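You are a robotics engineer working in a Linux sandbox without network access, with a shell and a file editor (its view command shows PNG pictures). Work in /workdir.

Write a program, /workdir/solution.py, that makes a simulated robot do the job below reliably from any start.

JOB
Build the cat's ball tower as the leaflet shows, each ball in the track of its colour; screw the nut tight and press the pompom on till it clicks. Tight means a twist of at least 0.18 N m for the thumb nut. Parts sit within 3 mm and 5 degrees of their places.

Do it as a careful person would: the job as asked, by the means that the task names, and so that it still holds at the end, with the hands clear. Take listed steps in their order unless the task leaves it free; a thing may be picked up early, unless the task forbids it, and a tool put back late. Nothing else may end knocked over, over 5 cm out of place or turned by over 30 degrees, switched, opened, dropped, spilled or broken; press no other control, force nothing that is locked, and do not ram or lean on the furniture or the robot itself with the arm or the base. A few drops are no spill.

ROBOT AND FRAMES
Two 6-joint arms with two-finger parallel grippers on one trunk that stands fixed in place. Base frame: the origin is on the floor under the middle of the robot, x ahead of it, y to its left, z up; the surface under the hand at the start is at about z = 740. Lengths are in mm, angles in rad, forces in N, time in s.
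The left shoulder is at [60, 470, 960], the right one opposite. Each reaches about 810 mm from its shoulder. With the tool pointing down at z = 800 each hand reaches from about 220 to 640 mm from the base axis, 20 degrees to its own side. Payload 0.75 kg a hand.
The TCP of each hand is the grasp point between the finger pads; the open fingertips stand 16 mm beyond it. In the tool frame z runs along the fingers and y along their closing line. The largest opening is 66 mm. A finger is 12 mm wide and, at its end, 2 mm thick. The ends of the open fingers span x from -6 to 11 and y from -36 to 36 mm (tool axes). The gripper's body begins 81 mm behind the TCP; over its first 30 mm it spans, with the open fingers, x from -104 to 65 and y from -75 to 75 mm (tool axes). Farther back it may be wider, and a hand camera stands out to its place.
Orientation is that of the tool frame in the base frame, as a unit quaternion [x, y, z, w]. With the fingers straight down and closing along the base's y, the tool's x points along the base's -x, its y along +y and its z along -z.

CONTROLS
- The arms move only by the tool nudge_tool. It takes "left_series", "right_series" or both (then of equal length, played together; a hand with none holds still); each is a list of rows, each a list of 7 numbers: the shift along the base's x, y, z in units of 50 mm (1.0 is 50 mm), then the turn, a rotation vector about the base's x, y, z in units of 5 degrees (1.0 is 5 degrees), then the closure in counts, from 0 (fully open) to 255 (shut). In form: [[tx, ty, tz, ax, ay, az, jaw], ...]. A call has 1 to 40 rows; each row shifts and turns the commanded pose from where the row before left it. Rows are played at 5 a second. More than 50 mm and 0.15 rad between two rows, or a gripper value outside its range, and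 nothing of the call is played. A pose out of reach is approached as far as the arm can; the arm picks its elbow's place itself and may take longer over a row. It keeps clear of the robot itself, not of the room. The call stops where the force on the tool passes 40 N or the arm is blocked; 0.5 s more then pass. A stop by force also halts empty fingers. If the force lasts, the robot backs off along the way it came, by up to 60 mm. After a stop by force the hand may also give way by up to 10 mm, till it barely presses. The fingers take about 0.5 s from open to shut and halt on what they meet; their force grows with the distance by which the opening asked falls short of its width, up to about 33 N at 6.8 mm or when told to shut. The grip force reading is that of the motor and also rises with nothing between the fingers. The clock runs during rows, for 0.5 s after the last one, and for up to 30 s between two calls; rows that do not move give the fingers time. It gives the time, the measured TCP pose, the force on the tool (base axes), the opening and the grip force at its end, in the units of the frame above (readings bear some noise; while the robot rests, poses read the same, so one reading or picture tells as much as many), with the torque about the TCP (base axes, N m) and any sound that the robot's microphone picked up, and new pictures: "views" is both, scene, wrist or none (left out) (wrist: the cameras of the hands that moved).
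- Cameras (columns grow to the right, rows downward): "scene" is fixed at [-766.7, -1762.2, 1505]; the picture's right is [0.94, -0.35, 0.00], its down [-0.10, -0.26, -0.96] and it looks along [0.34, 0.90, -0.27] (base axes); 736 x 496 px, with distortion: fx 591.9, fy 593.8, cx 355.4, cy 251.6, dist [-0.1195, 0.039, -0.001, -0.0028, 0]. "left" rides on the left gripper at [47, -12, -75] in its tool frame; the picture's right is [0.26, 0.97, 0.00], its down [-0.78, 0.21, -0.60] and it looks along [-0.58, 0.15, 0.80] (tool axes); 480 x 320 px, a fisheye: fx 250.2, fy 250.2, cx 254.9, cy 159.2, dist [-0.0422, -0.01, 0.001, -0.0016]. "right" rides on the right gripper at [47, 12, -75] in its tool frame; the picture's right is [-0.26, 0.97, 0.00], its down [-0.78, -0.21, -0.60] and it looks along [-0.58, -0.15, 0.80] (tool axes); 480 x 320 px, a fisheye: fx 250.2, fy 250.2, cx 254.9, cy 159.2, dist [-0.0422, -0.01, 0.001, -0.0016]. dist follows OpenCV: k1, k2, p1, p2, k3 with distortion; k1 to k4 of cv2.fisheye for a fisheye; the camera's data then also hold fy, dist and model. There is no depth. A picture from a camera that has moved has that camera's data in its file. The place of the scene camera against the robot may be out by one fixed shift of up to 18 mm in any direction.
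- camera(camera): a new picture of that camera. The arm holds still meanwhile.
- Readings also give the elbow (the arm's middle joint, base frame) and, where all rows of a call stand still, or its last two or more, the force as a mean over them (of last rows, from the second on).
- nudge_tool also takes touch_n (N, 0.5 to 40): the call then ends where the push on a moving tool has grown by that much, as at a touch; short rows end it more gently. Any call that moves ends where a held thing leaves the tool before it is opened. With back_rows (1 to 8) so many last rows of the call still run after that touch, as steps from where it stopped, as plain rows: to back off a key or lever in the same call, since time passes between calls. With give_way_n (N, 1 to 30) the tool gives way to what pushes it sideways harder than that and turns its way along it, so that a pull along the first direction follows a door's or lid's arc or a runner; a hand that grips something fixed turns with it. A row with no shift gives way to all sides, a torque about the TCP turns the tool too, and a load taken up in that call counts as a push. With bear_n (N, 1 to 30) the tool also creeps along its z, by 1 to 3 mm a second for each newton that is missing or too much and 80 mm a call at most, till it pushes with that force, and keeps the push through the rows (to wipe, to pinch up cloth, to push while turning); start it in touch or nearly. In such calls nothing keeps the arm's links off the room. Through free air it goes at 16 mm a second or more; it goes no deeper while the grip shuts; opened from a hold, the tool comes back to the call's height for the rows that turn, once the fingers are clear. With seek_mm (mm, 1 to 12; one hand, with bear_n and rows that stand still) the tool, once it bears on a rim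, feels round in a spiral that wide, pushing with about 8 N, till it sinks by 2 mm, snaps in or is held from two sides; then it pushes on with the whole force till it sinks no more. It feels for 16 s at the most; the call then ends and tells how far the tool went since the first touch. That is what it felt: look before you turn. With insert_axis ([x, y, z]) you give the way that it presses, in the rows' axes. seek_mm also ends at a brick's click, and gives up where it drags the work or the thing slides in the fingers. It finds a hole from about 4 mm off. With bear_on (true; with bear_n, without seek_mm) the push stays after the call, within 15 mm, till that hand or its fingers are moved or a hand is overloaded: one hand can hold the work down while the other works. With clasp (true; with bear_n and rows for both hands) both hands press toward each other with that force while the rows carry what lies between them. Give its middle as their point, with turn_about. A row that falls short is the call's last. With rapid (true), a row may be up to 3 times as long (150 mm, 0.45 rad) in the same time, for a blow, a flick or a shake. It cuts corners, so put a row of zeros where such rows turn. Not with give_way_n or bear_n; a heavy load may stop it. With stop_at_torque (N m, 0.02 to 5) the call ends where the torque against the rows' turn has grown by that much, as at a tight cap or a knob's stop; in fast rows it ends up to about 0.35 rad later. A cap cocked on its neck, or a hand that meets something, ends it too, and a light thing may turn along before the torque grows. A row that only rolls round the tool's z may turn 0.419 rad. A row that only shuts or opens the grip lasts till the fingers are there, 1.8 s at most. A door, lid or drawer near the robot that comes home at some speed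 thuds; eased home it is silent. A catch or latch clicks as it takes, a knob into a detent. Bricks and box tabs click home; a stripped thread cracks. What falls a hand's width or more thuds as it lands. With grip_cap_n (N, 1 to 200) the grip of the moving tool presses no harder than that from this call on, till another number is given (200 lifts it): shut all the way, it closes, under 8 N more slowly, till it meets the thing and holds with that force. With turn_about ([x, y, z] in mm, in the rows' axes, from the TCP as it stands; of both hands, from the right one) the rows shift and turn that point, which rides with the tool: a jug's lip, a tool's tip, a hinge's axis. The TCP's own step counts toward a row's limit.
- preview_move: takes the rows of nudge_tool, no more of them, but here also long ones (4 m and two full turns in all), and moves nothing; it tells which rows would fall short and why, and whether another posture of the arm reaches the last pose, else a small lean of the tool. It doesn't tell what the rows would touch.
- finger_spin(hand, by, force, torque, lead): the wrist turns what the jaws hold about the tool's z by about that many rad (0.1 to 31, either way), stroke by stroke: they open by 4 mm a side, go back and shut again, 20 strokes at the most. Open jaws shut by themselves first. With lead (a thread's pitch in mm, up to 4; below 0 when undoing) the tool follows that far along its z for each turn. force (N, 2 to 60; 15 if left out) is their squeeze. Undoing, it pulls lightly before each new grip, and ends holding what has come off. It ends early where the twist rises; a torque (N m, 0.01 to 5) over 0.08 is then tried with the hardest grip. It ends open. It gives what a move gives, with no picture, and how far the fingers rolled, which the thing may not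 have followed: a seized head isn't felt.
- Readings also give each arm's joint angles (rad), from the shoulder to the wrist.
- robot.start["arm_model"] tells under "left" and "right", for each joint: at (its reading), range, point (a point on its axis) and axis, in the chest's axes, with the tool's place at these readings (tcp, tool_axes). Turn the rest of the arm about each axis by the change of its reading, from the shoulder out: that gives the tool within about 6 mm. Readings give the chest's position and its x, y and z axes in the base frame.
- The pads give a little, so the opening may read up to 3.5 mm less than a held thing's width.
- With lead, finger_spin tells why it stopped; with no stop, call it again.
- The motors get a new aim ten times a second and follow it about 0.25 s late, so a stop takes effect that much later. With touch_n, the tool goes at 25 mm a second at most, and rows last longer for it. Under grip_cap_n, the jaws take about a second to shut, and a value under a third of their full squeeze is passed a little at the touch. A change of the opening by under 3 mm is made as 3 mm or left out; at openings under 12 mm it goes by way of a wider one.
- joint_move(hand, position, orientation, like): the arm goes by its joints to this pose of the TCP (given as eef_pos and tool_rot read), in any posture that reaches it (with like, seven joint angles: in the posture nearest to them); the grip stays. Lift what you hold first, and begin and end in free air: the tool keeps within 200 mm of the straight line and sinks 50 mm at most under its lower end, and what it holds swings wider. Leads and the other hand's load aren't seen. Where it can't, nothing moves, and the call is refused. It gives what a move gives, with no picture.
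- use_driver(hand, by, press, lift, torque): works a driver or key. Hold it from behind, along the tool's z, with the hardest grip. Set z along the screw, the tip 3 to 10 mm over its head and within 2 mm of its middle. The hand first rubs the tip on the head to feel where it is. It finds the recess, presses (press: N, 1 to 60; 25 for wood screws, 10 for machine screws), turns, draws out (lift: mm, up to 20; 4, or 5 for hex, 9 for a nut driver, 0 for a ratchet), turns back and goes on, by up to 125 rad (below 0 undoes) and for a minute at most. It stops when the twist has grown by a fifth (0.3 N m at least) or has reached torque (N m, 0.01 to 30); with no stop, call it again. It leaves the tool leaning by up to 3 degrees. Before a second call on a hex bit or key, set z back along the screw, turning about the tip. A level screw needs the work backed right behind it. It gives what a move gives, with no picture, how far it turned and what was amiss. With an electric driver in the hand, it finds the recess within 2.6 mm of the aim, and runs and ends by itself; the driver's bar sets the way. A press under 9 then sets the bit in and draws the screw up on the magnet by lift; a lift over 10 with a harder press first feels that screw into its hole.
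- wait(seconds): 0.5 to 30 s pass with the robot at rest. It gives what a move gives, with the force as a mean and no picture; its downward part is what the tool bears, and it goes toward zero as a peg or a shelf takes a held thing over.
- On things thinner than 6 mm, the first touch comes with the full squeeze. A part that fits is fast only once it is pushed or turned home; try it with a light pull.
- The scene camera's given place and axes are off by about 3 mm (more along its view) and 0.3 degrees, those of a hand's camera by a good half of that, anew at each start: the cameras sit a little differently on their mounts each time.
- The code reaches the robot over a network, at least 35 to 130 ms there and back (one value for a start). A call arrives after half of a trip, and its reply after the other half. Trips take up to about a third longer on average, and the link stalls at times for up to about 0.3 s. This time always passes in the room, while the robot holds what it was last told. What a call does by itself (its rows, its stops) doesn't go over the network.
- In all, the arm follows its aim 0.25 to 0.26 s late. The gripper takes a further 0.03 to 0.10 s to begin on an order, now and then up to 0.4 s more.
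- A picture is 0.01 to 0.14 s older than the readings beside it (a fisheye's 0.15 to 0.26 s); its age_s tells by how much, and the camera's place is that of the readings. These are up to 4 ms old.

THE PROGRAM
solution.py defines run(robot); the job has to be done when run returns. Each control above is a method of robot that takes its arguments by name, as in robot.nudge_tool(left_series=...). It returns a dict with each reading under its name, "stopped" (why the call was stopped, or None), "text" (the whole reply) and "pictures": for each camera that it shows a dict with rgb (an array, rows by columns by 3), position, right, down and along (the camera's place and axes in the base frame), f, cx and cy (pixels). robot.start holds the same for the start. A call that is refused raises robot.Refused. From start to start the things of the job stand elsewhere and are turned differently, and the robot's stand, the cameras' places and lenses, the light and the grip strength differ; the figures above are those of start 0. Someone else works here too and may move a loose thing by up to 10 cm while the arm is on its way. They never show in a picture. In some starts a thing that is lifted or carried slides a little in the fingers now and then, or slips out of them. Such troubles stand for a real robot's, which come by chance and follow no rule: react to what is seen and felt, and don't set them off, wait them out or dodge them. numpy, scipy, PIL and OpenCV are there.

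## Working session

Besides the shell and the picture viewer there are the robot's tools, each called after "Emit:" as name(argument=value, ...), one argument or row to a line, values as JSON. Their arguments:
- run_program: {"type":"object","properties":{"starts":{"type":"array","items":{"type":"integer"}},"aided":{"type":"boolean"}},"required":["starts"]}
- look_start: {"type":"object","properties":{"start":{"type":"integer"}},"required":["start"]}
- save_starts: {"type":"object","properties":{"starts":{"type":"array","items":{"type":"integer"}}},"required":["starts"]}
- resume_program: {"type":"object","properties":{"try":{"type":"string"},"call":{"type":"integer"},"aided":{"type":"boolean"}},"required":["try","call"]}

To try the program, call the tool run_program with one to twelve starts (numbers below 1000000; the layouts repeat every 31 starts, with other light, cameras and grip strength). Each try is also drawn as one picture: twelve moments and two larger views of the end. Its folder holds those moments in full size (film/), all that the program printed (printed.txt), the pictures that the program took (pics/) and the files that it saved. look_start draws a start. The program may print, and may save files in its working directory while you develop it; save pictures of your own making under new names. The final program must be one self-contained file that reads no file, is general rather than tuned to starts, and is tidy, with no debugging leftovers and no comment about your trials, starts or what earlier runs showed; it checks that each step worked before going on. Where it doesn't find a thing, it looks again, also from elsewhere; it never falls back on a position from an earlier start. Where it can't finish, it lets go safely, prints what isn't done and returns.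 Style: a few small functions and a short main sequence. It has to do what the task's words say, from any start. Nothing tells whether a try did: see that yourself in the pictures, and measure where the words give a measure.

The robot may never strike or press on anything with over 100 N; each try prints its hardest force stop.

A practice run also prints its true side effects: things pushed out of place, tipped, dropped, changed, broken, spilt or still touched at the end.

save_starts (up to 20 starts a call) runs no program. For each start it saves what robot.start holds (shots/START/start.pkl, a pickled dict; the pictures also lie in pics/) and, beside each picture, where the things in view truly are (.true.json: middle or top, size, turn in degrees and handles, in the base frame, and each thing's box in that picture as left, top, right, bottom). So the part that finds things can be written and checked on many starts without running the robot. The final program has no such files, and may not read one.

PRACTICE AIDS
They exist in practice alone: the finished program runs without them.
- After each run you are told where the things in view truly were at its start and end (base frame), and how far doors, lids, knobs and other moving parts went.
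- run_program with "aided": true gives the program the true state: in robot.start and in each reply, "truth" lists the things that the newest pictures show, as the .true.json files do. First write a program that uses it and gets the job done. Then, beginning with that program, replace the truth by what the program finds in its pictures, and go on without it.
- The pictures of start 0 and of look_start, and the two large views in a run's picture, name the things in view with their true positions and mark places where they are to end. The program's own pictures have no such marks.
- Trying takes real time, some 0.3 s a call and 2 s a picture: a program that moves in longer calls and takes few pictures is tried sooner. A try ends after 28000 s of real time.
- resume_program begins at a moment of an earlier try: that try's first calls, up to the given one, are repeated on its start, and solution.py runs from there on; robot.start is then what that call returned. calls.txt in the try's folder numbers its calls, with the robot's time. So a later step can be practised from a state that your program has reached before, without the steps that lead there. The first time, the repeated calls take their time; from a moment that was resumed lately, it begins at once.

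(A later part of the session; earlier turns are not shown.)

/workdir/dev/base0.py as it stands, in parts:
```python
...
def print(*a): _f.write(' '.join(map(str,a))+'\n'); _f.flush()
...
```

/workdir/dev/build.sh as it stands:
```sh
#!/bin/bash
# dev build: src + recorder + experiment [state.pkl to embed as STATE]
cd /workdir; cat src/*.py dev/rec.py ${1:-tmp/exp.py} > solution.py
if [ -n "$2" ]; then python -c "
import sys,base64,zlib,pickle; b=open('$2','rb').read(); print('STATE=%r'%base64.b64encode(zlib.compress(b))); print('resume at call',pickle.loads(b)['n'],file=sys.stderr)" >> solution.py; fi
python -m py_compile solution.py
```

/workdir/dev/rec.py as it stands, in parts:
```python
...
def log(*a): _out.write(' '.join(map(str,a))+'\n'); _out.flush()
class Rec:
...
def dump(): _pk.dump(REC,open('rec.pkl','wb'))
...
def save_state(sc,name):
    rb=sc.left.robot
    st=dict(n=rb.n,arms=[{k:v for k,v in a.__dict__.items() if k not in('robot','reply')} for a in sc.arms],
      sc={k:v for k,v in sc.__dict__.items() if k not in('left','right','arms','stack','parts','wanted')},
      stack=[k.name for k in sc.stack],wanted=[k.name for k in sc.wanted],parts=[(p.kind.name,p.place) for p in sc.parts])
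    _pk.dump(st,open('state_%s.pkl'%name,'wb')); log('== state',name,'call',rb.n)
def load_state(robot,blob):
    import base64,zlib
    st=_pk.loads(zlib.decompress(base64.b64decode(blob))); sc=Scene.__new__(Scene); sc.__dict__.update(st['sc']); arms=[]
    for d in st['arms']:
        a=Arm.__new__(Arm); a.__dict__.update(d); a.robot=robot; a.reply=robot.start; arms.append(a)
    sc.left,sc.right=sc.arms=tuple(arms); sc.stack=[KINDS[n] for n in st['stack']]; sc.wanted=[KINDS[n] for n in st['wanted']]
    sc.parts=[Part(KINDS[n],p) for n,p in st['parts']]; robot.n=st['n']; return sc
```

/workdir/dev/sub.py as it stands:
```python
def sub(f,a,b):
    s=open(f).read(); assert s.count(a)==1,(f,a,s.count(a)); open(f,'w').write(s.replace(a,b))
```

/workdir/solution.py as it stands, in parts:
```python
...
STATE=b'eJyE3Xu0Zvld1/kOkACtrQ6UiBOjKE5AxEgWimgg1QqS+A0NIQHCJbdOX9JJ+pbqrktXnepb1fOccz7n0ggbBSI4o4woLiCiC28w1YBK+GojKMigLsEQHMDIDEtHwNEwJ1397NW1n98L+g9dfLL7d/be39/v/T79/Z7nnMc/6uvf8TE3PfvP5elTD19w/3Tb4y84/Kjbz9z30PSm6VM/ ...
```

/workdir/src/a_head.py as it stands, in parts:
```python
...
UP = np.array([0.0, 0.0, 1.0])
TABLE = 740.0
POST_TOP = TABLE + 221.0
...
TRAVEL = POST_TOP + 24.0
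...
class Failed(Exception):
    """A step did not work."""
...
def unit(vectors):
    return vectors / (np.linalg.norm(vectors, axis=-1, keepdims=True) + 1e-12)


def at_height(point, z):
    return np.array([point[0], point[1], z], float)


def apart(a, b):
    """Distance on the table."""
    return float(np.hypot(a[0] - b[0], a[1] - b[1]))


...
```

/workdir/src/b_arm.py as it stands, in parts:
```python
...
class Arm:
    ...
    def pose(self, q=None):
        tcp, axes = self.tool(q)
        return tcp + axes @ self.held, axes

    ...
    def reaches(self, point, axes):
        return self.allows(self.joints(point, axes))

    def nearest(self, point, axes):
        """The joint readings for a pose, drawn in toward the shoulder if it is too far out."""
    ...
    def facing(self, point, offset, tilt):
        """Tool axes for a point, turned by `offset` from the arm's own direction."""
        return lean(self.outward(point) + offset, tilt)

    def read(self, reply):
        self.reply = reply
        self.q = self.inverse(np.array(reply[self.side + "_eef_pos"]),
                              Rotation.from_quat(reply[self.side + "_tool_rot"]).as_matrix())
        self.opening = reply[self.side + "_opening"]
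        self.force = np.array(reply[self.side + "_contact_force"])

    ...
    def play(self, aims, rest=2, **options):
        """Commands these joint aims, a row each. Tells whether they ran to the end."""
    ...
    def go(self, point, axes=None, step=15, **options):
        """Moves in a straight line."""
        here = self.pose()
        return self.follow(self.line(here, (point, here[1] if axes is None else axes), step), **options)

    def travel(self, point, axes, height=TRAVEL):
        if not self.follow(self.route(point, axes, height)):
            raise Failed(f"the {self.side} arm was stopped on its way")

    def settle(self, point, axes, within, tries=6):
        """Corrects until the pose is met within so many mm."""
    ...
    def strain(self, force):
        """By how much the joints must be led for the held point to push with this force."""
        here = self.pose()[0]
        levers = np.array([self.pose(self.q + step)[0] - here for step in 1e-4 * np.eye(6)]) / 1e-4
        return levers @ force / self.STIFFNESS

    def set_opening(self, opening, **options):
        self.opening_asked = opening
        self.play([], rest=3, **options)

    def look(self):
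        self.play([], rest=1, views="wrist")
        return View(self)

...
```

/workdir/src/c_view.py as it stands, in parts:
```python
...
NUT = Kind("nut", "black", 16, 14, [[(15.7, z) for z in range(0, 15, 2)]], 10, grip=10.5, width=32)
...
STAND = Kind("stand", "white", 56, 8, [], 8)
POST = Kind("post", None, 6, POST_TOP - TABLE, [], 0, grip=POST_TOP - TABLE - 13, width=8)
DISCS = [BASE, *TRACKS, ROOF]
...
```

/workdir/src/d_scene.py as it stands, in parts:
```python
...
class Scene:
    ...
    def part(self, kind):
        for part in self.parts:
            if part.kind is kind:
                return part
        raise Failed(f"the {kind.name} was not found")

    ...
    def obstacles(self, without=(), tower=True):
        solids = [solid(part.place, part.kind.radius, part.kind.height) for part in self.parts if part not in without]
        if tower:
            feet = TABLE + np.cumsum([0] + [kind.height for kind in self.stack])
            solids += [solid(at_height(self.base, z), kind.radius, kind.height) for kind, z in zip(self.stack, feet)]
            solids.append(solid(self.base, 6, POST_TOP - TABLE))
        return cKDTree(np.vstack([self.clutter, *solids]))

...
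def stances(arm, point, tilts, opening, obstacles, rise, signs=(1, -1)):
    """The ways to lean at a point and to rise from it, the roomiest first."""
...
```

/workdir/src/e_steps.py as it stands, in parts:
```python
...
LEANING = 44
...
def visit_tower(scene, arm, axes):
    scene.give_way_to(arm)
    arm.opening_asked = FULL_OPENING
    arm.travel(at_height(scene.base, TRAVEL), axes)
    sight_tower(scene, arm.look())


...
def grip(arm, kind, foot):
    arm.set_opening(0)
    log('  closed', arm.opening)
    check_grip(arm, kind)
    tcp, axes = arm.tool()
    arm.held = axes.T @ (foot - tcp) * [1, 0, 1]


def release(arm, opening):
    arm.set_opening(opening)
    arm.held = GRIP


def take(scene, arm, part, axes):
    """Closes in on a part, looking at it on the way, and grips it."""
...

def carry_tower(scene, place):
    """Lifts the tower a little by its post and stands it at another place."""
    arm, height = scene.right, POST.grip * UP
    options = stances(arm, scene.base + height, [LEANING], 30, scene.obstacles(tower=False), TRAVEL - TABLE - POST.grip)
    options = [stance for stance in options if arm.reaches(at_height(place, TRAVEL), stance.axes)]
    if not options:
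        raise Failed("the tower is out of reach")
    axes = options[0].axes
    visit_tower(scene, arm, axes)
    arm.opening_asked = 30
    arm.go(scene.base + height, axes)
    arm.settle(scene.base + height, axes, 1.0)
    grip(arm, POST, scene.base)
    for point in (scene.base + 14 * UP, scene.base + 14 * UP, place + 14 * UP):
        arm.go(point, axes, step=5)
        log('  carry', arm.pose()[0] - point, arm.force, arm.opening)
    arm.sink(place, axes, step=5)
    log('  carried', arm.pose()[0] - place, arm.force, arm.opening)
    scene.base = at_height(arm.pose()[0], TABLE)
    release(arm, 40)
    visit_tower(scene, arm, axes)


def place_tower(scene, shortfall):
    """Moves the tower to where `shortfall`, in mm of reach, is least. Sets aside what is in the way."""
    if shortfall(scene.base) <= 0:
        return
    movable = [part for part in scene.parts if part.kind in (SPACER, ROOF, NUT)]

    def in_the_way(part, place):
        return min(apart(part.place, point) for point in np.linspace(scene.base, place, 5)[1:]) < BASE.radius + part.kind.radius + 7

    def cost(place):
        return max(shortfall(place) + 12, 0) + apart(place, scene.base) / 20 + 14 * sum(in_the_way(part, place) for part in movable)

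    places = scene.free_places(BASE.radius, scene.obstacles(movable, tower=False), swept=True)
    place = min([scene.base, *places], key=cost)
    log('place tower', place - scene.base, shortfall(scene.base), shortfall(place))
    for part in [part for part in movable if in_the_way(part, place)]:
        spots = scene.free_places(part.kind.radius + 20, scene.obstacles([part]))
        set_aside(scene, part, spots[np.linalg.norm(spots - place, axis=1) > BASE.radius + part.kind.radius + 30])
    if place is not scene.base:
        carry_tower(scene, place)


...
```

Emit:
resume_program(
  try="013_start8",
  call=384,
  aided=true,
)

```text
start 8: the program ran to its end; ended at 934 s after 27 calls; force stops 0; side effects: none; picture: runs/014_start8/film.png
truly, at the start (base frame, mm): tower base middle [488.0, -82.0, 850.0], turned -90.0 degrees; blue ball middle [352.0, -493.0, 756.0], turned -163.0 degrees; tower spacer middle [358.0, 237.0, 751.0], turned -173.0 degrees; green track middle [500.0, 212.0, 750.0], turned -90.0 degrees; green ball middle [519.0, -232.0, 756.0], turned -120.0 degrees; tower spacer middle [299.0, 232.0, 751.0], turned -69.0 degrees; yellow track middle [525.0, -357.0, 750.0], turned -90.0 degrees; yellow ball middle [548.0, -486.0, 756.0], turned 124.0 degrees; tower spacer middle [323.0, -49.0, 751.0], turned -72.0 degrees; orange track middle [372.0, -258.0, 750.0], turned -90.0 degrees; orange ball middle [365.0, -433.0, 760.0], turned -66.0 degrees; tower spacer middle [362.0, 318.0, 751.0], turned 82.0 degrees; tower roof middle [335.0, 86.0, 749.0], turned -90.0 degrees; thumb nut middle [765.0, -369.0, 747.0], turned 42.0 degrees; pompom teaser middle [455.0, -463.0, 752.0], turned 127.0 degrees; ball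 stand middle [357.0, -404.0, 744.0], turned -90.0 degrees
truly, at the end (base frame, mm): tower base middle [467.0, -69.0, 850.0], turned -98.0 degrees; blue ball middle [407.0, -131.0, 766.0], turned -58.0 degrees; tower spacer middle [467.0, -69.0, 862.0], turned 124.0 degrees; green track middle [467.0, -70.0, 799.0], turned -131.0 degrees; green ball middle [416.0, -124.0, 808.0], turned -111.0 degrees; tower spacer middle [467.0, -69.0, 820.0], turned -77.0 degrees; yellow track middle [467.0, -70.0, 841.0], turned 1.0 degrees; yellow ball middle [424.0, -115.0, 850.0], turned 171.0 degrees; tower spacer middle [467.0, -69.0, 904.0], turned -79.0 degrees; orange track middle [467.0, -69.0, 883.0], turned -85.0 degrees; orange ball middle [431.0, -104.0, 892.0], turned -27.0 degrees; tower spacer middle [467.0, -69.0, 778.0], turned 26.0 degrees; tower roof middle [467.0, -69.0, 924.0], turned -89.0 degrees; thumb nut middle [765.0, -369.0, 747.0], turned 42.0 degrees; pompom teaser middle [455.0, -463.0, 752.0], turned 127.0 degrees; ball tower leaflet middle [712.0, -82.0, 873.0], turned -90.0 degrees
strain [ 0.   -2.97 -1.32  1.02 -0.7  -0.  ] [-6.35  8.22  3.66 -5.81  2.35  3.56] [-0.52 25.04  9.56 -5.55 12.59  5.02]
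0 [ 0.   0.  -0.1] [-1.1 -0.7  0.2] [-3. 17.  7. -5.  7.  4.] 7.1
3 [-0.02 -0.01 -0.01] [-0.5  0.2 -2.2] [ -4.  26.   9. -11.  12.   7.] 7.1
6 [-0.1 -0.1  0.1] [-1.1  0.2 -7.4] [ -3.  34.  15. -12.  12.   4.] 7.1
9 [-0.09 -0.03  0.06] [ -0.3   0.6 -10.2] [ -2.  42.  19. -20.  12.  12.] 7.1
12 [-0.3   0.18  0.48] [  0.9   1.9 -13.9] [ -2.  51.  22. -22.  16.   6.] 7.1
15 [ 0.23 -0.02  0.96] [  2.3   0.4 -14.5] [ -2.  59.  26. -27.  16.  12.] 7.1
18 [1.27 0.94 2.7 ] [  2.7   3.  -15.4] [ -3.  68.  27. -22.  16.   3.] 7.1
21 [1.21 1.57 4.22] [  2.3   2.2 -16.8] [ -2.  75.  32. -21.  15.   4.] 7.1
24 [2.36 2.21 5.25] [  2.4   2.8 -17.6] [ -3.  85.  34. -17.  13.  -1.] 7.1
27 [2.99 2.42 6.74] [  3.7   3.5 -18.6] [ -3.  92.  36. -22.  15.   4.] 7.1
30 [4.24 3.35 8.94] [  4.4   3.  -18.2] [ -3. 101.  35. -24.  16.   3.] 7.1
20 [4.11 2.29 8.19] [  4.4   3.  -15.2] [ -3.  71.  22. -25.  12.  11.] 7.1
10 [0.36 0.21 3.77] [  1.4   0.5 -13.8] [ -3.  40.  18. -21.  14.   9.] 7.1
0 [-0.91 -1.45  0.25] [-1.1  0.6 -1.6] [ -3.  11.  12. -15.   7.  12.] 7.1
```

```bash
cd /workdir
python - <<'E'
exec(open('dev/sub.py').read())
sub('src/b_arm.py','''    def set_opening(self''','''    def push(self, point, axes, force, **options):
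        """Aims at a pose, and leans into the held point with this force."""
        return self.play([self.nearest(point, axes) - (self.lag_up + self.lag_down) / 2 + self.strain(force)], **options)

    def set_opening(self''')
s=open('src/e_steps.py').read(); a=s.index('def carry_tower('); b=s.index('def place_tower(')
s=s[:a]+'''def slide_base(scene, place):
    """Slides the base, which is too heavy to lift, by the foot of its post."""
    arm, height = scene.right, POST.grip * UP
    options = stances(arm, scene.base + height, [LEANING], 34, scene.obstacles(tower=False), TRAVEL - TABLE - POST.grip)
    options = [stance for stance in options if arm.reaches(at_height(place, TRAVEL), stance.axes)]
    if not options:
        raise Failed("the base is out of reach")
    axes, pull = options[0].axes, 4 * UP
    visit_tower(scene, arm, axes)
    arm.opening_asked = 34
    arm.go(scene.base + height, axes)
    arm.settle(scene.base + height, axes, 1.2)
    grip(arm, POST, scene.base)
    while apart(arm.pose()[0], place) > 4 and np.linalg.norm(pull) < 25:
        here = at_height(arm.pose()[0], TABLE)
        goal = here + 6 * unit(place - here)
        arm.push(goal, axes, pull, rest=1)
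        pull = pull + 0.3 * (goal - arm.pose()[0]) * [1, 1, 0]
        log('  haul', arm.pose()[0] - place, pull, arm.force, arm.opening)
    arm.push(arm.pose()[0], axes, 0 * UP)
    scene.base = at_height(arm.pose()[0], TABLE)
    release(arm, 40)
    arm.go(at_height(scene.base, TRAVEL), axes)
    visit_tower(scene, arm, axes)


'''+s[b:]
s=s.replace('carry_tower(scene, place)','slide_base(scene, place)')
open('src/e_steps.py','w').write(s)
sub('src/c_view.py','grip=POST_TOP - TABLE - 13, width=8)','grip=55, width=12)')
E
cat >> dev/rec.py <<'E'
def tr(arm,*names):
    arm.look(); return [(t['name'],t['centre'],t['yaw'],t['tilt']) for t in arm.robot.truth or [] if 'centre' in t and any(n in t['name'] for n in names)]
E
cat > tmp/e2.py <<'E'
def run(robot):
    robot=Rec(robot)
    try:
        sc=load_state(robot,STATE); arm=sc.right
        slide_base(sc,sc.base+[-66,-8,0]); print(tr(arm,'base'),sc.base)
        nut=sc.part(NUT); op=stances(arm,nut.place+NUT.grip*UP,[0],49,sc.obstacles([nut]),70); take(sc,arm,nut,op[0].axes)
        tip=at_height(sc.base,POST_TOP); axes=arm.facing(tip,180,0)
        arm.travel(tip+14*UP,axes,POST_TOP+14); arm.settle(tip+5*UP,axes,0.8); print(arm.q,arm.pose()[0]-tip,tr(arm,'nut','base'))
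        save_state(sc,'nut')
        for dz in (1,-3,-6):
            arm.go(tip+dz*UP,axes); print(dz,arm.pose()[0]-tip,arm.force)
        print(tr(arm,'nut'))
        for k in range(3):
            r=robot.finger_spin(hand='right',by=6.28,lead=1.25); arm.read(r); arm.opening_asked=arm.opening; print(arm.pose()[0]-tip,arm.force,arm.opening,r['time_s'],r['stopped'],r['text'].split('\n')[-2:],tr(arm,'nut'))
    except Failed as e: log('FAILED',e); print('FAILED',e)
    finally: dump()
E
dev/build.sh tmp/e2.py runs/012_start3/state_survey.pkl
```

```text
resume at call 44
```

Emit:
resume_program(
  try="012_start3",
  call=44,
  aided=true,
)

```text
start 3: the program ran to its end; ended at 332 s after 60 calls; force stops 0; side effects: wj tower foot is still touched; picture: runs/015_start3/film.png
truly, at the start (base frame, mm): tower base middle [488.0, -83.0, 850.0], turned -90.0 degrees; blue ball middle [671.0, -505.0, 756.0], turned -118.0 degrees; tower spacer middle [334.0, 189.0, 751.0], turned -115.0 degrees; green track middle [490.0, 226.0, 750.0], turned -85.0 degrees; green ball middle [330.0, -426.0, 760.0], turned 31.0 degrees; tower spacer middle [347.0, 302.0, 751.0], turned 82.0 degrees; yellow track middle [525.0, -358.0, 750.0], turned -90.0 degrees; yellow ball middle [592.0, -493.0, 756.0], turned -61.0 degrees; tower spacer middle [517.0, 69.0, 751.0], turned 52.0 degrees; orange track middle [363.0, -270.0, 750.0], turned -91.0 degrees; orange ball middle [300.0, -510.0, 756.0], turned -164.0 degrees; tower spacer middle [580.0, 71.0, 751.0], turned -168.0 degrees; tower roof middle [360.0, 77.0, 749.0], turned -90.0 degrees; thumb nut middle [511.0, -241.0, 747.0], turned -170.0 degrees; pompom teaser middle [502.0, -525.0, 752.0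], turned 174.0 degrees; ball stand middle [358.0, -418.0, 744.0], turned -90.0 degrees
truly, at the end (base frame, mm): tower base middle [420.0, -90.0, 850.0], turned -98.0 degrees; blue ball middle [671.0, -505.0, 756.0], turned -118.0 degrees; tower spacer middle [334.0, 189.0, 751.0], turned -115.0 degrees; green track middle [490.0, 226.0, 750.0], turned -85.0 degrees; green ball middle [330.0, -426.0, 760.0], turned 31.0 degrees; tower spacer middle [347.0, 302.0, 751.0], turned 82.0 degrees; yellow track middle [525.0, -358.0, 750.0], turned -90.0 degrees; yellow ball middle [592.0, -493.0, 756.0], turned -61.0 degrees; tower spacer middle [517.0, 69.0, 751.0], turned 52.0 degrees; orange track middle [363.0, -270.0, 750.0], turned -91.0 degrees; orange ball middle [300.0, -510.0, 756.0], turned -164.0 degrees; tower spacer middle [580.0, 71.0, 751.0], turned -168.0 degrees; tower roof middle [360.0, 77.0, 749.0], turned -90.0 degrees; thumb nut middle [420.0, -90.0, 947.0], turned -177.0 degrees; pompom teaser middle [502.0, -525.0, 752.0], turned 174.0 degrees; ball tower leaflet middle [712.0, -83.0, 873.0], turned -90.0 degrees
[('tower base', [422.0, -88.0, 850.0], -88.0, 0)] [419.34 -86.25 740.  ]
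[ 0.83  0.61  0.91 -0.03  1.58  0.02] [0.33 0.22 5.26] [('tower base', [422.0, -88.0, 850.0], -88.0, 0), ('thumb nut', [422.0, -90.0, 974.0], -20.0, 1)]
1 [0.22 0.33 0.86] [1.6 3.1 1. ]
-3 [-0.35  0.1   0.08] [0.8 1.  1.5]
-6 [-0.27  0.82 -6.64] [1.3 1.1 1.1]
[('thumb nut', [422.0, -89.0, 962.0], -19.0, 1)]
[  4.04  -0.35 -10.77] [3.3 3.1 2.3] 7.2 255.3 the grip shut on nothing ['strokes: 2', 'stopped: the grip shut on nothing'] [('thumb nut', [422.0, -88.0, 947.0], -168.0, 0)]
[-2.9   4.25 -8.23] [-2.  -2.7 -0.5] 14.1 291.0 it turns too hard, or the strokes slip, at about 0.13 N m ['strokes: 5', 'stopped: it turns too hard, or the strokes slip, at about 0.13 N m'] [('thumb nut', [420.0, -84.0, 947.0], -177.0, 0)]
[ 0.89  3.72 -5.82] [-0.9 -0.8  0.8] 14.2 330.8 None ['fingers rolled: 6.283', 'strokes: 5'] [('thumb nut', [420.0, -90.0, 947.0], -177.0, 0)]
```

```bash
cd /workdir; ls; ls src dev tmp; wc -l src/*
```

```text
__pycache__
dev
pics
runs
shots
solution.py
src
start0
tmp
dev:
base0.py
build.sh
cam0.py
mapv.py
mont.py
off.py
rec.py
sub.py

src:
a_head.py
b_arm.py
c_view.py
d_scene.py
e_steps.py

tmp:
a.png
b.png
ba.py
c.png
cal.py
col.py
e1.py
e2.py
exp.py
g.py
k.py
l.txt
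m.png
m0.png
m1.png
o1.txt
o2.txt
probe.py
t1.py
t2.py
t3.py
t3b.py
t4.py
t5.py
t6.py
t7.py
t8.py
v.png
w.png
   71 src/a_head.py
  218 src/b_arm.py
  236 src/c_view.py
  181 src/d_scene.py
  234 src/e_steps.py
  940 total
```

```bash
cd /workdir; cat src/a_head.py src/b_arm.py
```

```text
"""Builds the cat's ball tower as the leaflet shows.

The hands calibrate themselves on the parts lying on the table. Each part is then
found with a hand camera, gripped with the hand leaning clear of the post, and
carried all the way down to its seat. Lengths are in mm, directions in degrees.
"""
from collections import Counter, namedtuple
from functools import cached_property

import cv2
import numpy as np
from scipy.ndimage import distance_transform_edt, gaussian_filter1d, maximum_filter, minimum_filter1d
from scipy.optimize import least_squares
from scipy.spatial import cKDTree
from scipy.spatial.transform import Rotation

UP = np.array([0.0, 0.0, 1.0])
TABLE = 740.0
POST_TOP = TABLE + 221.0
SHOULDER = TABLE + 186.0  # where the post narrows to its thread
TRAVEL = POST_TOP + 24.0
PLATFORM = 182.0  # the robot's own platform ends short of this x
FULL_OPENING = 66.0


class Failed(Exception):
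    """A step did not work."""


# ---------------------------------------------------------------- geometry

def about_z(angle):
    c, s = np.cos(angle), np.sin(angle)
    return np.array([[c, -s, 0], [s, c, 0], [0, 0, 1]])


def about_y(angle):
    c, s = np.cos(angle), np.sin(angle)
    return np.array([[c, 0, s], [0, 1, 0], [-s, 0, c]])


def lean(azimuth, tilt):
    """Tool axes with the fingers `tilt` off the vertical toward `azimuth`, the camera on top."""
    return about_z(np.radians(azimuth + 180)) @ about_y(np.radians(180 + tilt))


def level(azimuth):
    return about_z(np.radians(azimuth))[:, 0]


def bearing(vector):
    return np.degrees(np.arctan2(vector[1], vector[0]))


def unit(vectors):
    return vectors / (np.linalg.norm(vectors, axis=-1, keepdims=True) + 1e-12)


def at_height(point, z):
    return np.array([point[0], point[1], z], float)


def apart(a, b):
    """Distance on the table."""
    return float(np.hypot(a[0] - b[0], a[1] - b[1]))


def turn_between(start, end):
    return Rotation.from_matrix(end @ start.T).as_rotvec()




# ---------------------------------------------------------------- arms

GRIP = np.array([-1.5, 0.0, 9.0])
# Joint offsets, the shoulder's shift, and the hand camera's shift and turn on its mount.
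LIKELY_ERRORS = np.repeat([0.012, 0.045, 4.0, 3.0, 0.003], 3)


class Arm:
    """One arm: its kinematics, their calibration, and moves that make up for joint friction.

    Moves steer `held`, a point in tool axes: the middle of the grip, or the foot of a gripped part.
    """

    LOW = np.array([-2.9, -1.6, 0.45, -2.9, 0.27, -2.97])
    HIGH = np.array([2.9, 1.19, 2.9, 2.9, 2.1, 2.97])
    LEVER = np.array([600.0, 600.0, 450.0, 150.0, 200.0, 60.0])
    STIFFNESS = 1000 * np.array([80.0, 190.0, 300.0, 70.0, 100.0, 10.5])  # N mm per rad

    def __init__(self, robot, side):
        self.robot, self.side = robot, side
        self.sign = 1 if side == "right" else -1
        model = robot.start["arm_model"][side]
        shoulder, elbow, wrist = (np.array(model["point"][i]) for i in (1, 3, 5))
        self.shoulder = shoulder + robot.start["chest position"]
        self.links = [np.linalg.norm(v) for v in (elbow - shoulder, wrist - elbow, model["tcp"] - wrist)]
        self.crook = np.arccos(unit(elbow - shoulder) @ unit(wrist - elbow)) - model["at"][3]
        self.errors = np.zeros(len(LIKELY_ERRORS))
        self.lag_up = np.array([-3, 4, 0, -6, -4, -6]) / 1000
        self.lag_down = np.array([3, 26, 16, 4, 5, 6]) / 1000
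        self.opening_asked, self.held = FULL_OPENING, GRIP
        self.read(robot.start)
        tcp, axes = self.forward(self.q)
        picture = robot.start["pictures"][side]
        camera = Rotation.from_matrix(np.column_stack([picture["right"], picture["down"], picture["along"]]))
        self.mount = axes.T @ (picture["position"] - tcp), axes.T @ camera.as_matrix()
        self.aim, self.anchored = self.q.copy(), False

    def forward(self, q):
        swing = about_z(self.sign * q[0])
        forearm = swing @ about_y(q[1] + q[2])
        axes = forearm @ about_z(self.sign * q[3]) @ about_y(q[4]) @ about_z(self.sign * q[5])
        upper = swing @ about_y(q[1] - self.crook)
        return self.shoulder + np.column_stack([upper[:, 2], forearm[:, 2], axes[:, 2]]) @ self.links, axes

    def inverse(self, tcp, axes):
        upper, fore, hand = self.links
        wrist = tcp - hand * axes[:, 2] - self.shoulder
        bend = np.arccos(np.clip((wrist @ wrist - upper ** 2 - fore ** 2) / (2 * upper * fore), -1, 1))
        swing = np.arctan2(wrist[1], wrist[0])
        lift = (np.arctan2(np.hypot(*wrist[:2]), wrist[2])
                - np.arctan2(fore * np.sin(bend), upper + fore * np.cos(bend)))
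        m = (about_z(swing) @ about_y(lift + bend)).T @ axes
        return np.array([self.sign * swing, lift + self.crook, bend - self.crook,
                         self.sign * np.arctan2(m[1, 2], m[0, 2]), np.arccos(np.clip(m[2, 2], -1, 1)),
                         self.sign * np.arctan2(m[2, 1], -m[2, 0])])

    def tool(self, q=None):
        """Where the TCP truly is at these joint readings, and the tool's axes."""
        tcp, axes = self.forward((self.q if q is None else q) + self.errors[:6])
        return tcp + self.errors[6:9], axes

    def pose(self, q=None):
        tcp, axes = self.tool(q)
        return tcp + axes @ self.held, axes

    def joints(self, point, axes):
        """The joint readings that truly give this pose."""
        return self.inverse(point - axes @ self.held - self.errors[6:9], axes) - self.errors[:6]

    def allows(self, q):
        return bool(np.all(q > self.LOW) and np.all(q < self.HIGH))

    def reaches(self, point, axes):
        return self.allows(self.joints(point, axes))

    def nearest(self, point, axes):
        """The joint readings for a pose, drawn in toward the shoulder if it is too far out."""
        for _ in range(80):
            q = self.joints(point, axes)
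            if q[2] > self.LOW[2] - 0.03:
                break
            point = point - 3 * level(self.outward(point))
        return q

    def outward(self, point):
        return bearing(point - self.shoulder)

    def facing(self, point, offset, tilt):
        """Tool axes for a point, turned by `offset` from the arm's own direction."""
        return lean(self.outward(point) + offset, tilt)

    def read(self, reply):
        self.reply = reply
        self.q = self.inverse(np.array(reply[self.side + "_eef_pos"]),
                              Rotation.from_quat(reply[self.side + "_tool_rot"]).as_matrix())
        self.opening = reply[self.side + "_opening"]
        self.force = np.array(reply[self.side + "_contact_force"])

    def lose_aim(self):
        self.aim, self.anchored = self.q - (self.lag_up + self.lag_down) / 2, False

    def anchor(self):
        """Sets the commanded pose to a known value. Only in free air."""
        self.lose_aim()
        self.aim[2] = max(self.aim[2], 0.35)
        tcp, axes = self.forward(self.aim)
        self.read(self.robot.joint_move(hand=self.side, position=tcp.tolist(),
                                        orientation=Rotation.from_matrix(axes).as_quat().tolist(),
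                                        like=np.insert(self.aim, 2, 0).tolist()))
        self.anchored = True

    def play(self, aims, rest=2, **options):
        """Commands these joint aims, a row each. Tells whether they ran to the end."""
        jaw = float(np.clip(255 * (1 - self.opening_asked / FULL_OPENING), 0, 255))
        rows, (tcp, axes) = [], self.forward(self.aim)
        for aim in aims:
            next_tcp, next_axes = self.forward(aim)
            shift, turn = next_tcp - tcp, turn_between(axes, next_axes)
            parts = int(max(np.linalg.norm(shift) / 48, np.linalg.norm(turn) / 0.145)) + 1
            rows += [[*(shift / 50 / parts).tolist(), *(np.degrees(turn) / 5 / parts).tolist(), jaw]] * parts
            tcp, axes, self.aim = next_tcp, next_axes, aim
        rows += [[0, 0, 0, 0, 0, 0, jaw]] * rest
        for first in range(0, len(rows), 40):
            self.read(self.robot.nudge_tool(**{self.side + "_series": rows[first:first + 40]}, **options))
            if self.reply["stopped"] or "short by" in self.reply["text"]:
                self.lose_aim()
                return False
        return True

    def touching(self):
        """Whether the force is more than friction and a carried load account for."""
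        return self.force[2] > 5 or np.linalg.norm(self.force) > 11

    def follow(self, path, **options):
        """Moves through joint readings, leading each joint by the lag it shows in its direction."""
        lag, passed, heading, aims = self.q - self.aim, self.q, np.zeros(6), []
        for q in path:
            moving = np.abs(q - passed) * self.LEVER > 0.3
            heading = np.where(moving, np.sign(q - passed), heading)
            passed = np.where(moving, q, passed)
            lag = np.where(heading > 0, self.lag_up, np.where(heading < 0, self.lag_down, lag))
            aims.append(np.maximum(passed - lag, self.LOW - 0.1))
        whole = self.play(aims, **options)
        if whole and not self.touching():
            lag = np.clip(self.q - self.aim, -0.08, 0.08)
            self.lag_up = np.where(heading > 0, lag, np.minimum(self.lag_up, lag))
            self.lag_down = np.where(heading < 0, lag, np.maximum(self.lag_down, lag))
        return whole

    def line(self, start, end, step):
        """Joint readings along the straight line between two poses."""
        turn = turn_between(start[1], end[1])
        count = int(max(np.linalg.norm(end[0] - start[0]), 300 * np.linalg.norm(turn)) / step) + 1
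        return [self.nearest(start[0] + s * (end[0] - start[0]), Rotation.from_rotvec(s * turn).as_matrix() @ start[1])
                for s in np.arange(1, count + 1) / count]

    def route(self, point, axes, height, step=30):
        """Joint readings that lead up to `height`, across, and down to a pose."""
        here = self.pose()
        up = self.line(here, (at_height(here[0], max(height, here[0][2])), here[1]), step)
        over = at_height(point, max(height, point[2])), axes
        end = self.nearest(*over)
        count = int(np.linalg.norm((end - up[-1]) * np.maximum(self.LEVER, 230)) / step) + 1
        return up + list(np.linspace(up[-1], end, count + 1)) + [end] + self.line(over, (point, axes), step)

    def go(self, point, axes=None, step=15, **options):
        """Moves in a straight line."""
        here = self.pose()
        return self.follow(self.line(here, (point, here[1] if axes is None else axes), step), **options)

    def travel(self, point, axes, height=TRAVEL):
        if not self.follow(self.route(point, axes, height)):
            raise Failed(f"the {self.side} arm was stopped on its way")

    def settle(self, point, axes, within, tries=6):
        """Corrects until the pose is met within so many mm."""
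        for _ in range(tries):
            now, now_axes = self.pose()
            if max(np.linalg.norm((now - point) * [1, 1, 0.7]), 50 * np.linalg.norm(turn_between(now_axes, axes))) < within:
                return
            if not self.follow([self.nearest(point, axes)]) or np.linalg.norm(self.force) > 14:
                raise Failed(f"the {self.side} hand met something")

    def sink(self, point, axes, step=30, within=1.5):
        """Goes down to a point step by step. Tells whether it got there before it met something."""
        for _ in range(int((self.pose()[0][2] - point[2]) / step) + 5):
            z = self.pose()[0][2]
            if z < point[2] + within:
                return True
            whole = self.go(at_height(point, max(z - step, point[2])), axes, step=step / 3)
            log('      sink', self.pose()[0] - at_height(point, max(z - step, point[2])), round(self.pose()[0][2]), self.force)
            if not whole or self.force[2] > 5:
                break
        return self.pose()[0][2] < point[2] + within

    def strain(self, force):
        """By how much the joints must be led for the held point to push with this force."""
        here = self.pose()[0]
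        levers = np.array([self.pose(self.q + step)[0] - here for step in 1e-4 * np.eye(6)]) / 1e-4
        return levers @ force / self.STIFFNESS

    def push(self, point, axes, force, **options):
        """Aims at a pose, and leans into the held point with this force."""
        return self.play([self.nearest(point, axes) - (self.lag_up + self.lag_down) / 2 + self.strain(force)], **options)

    def set_opening(self, opening, **options):
        self.opening_asked = opening
        self.play([], rest=3, **options)

    def look(self):
        self.play([], rest=1, views="wrist")
        return View(self)

    def park(self):
        home = self.shoulder + [270, 0, 80]
        self.travel(home, self.facing(home, 180, 0))
```

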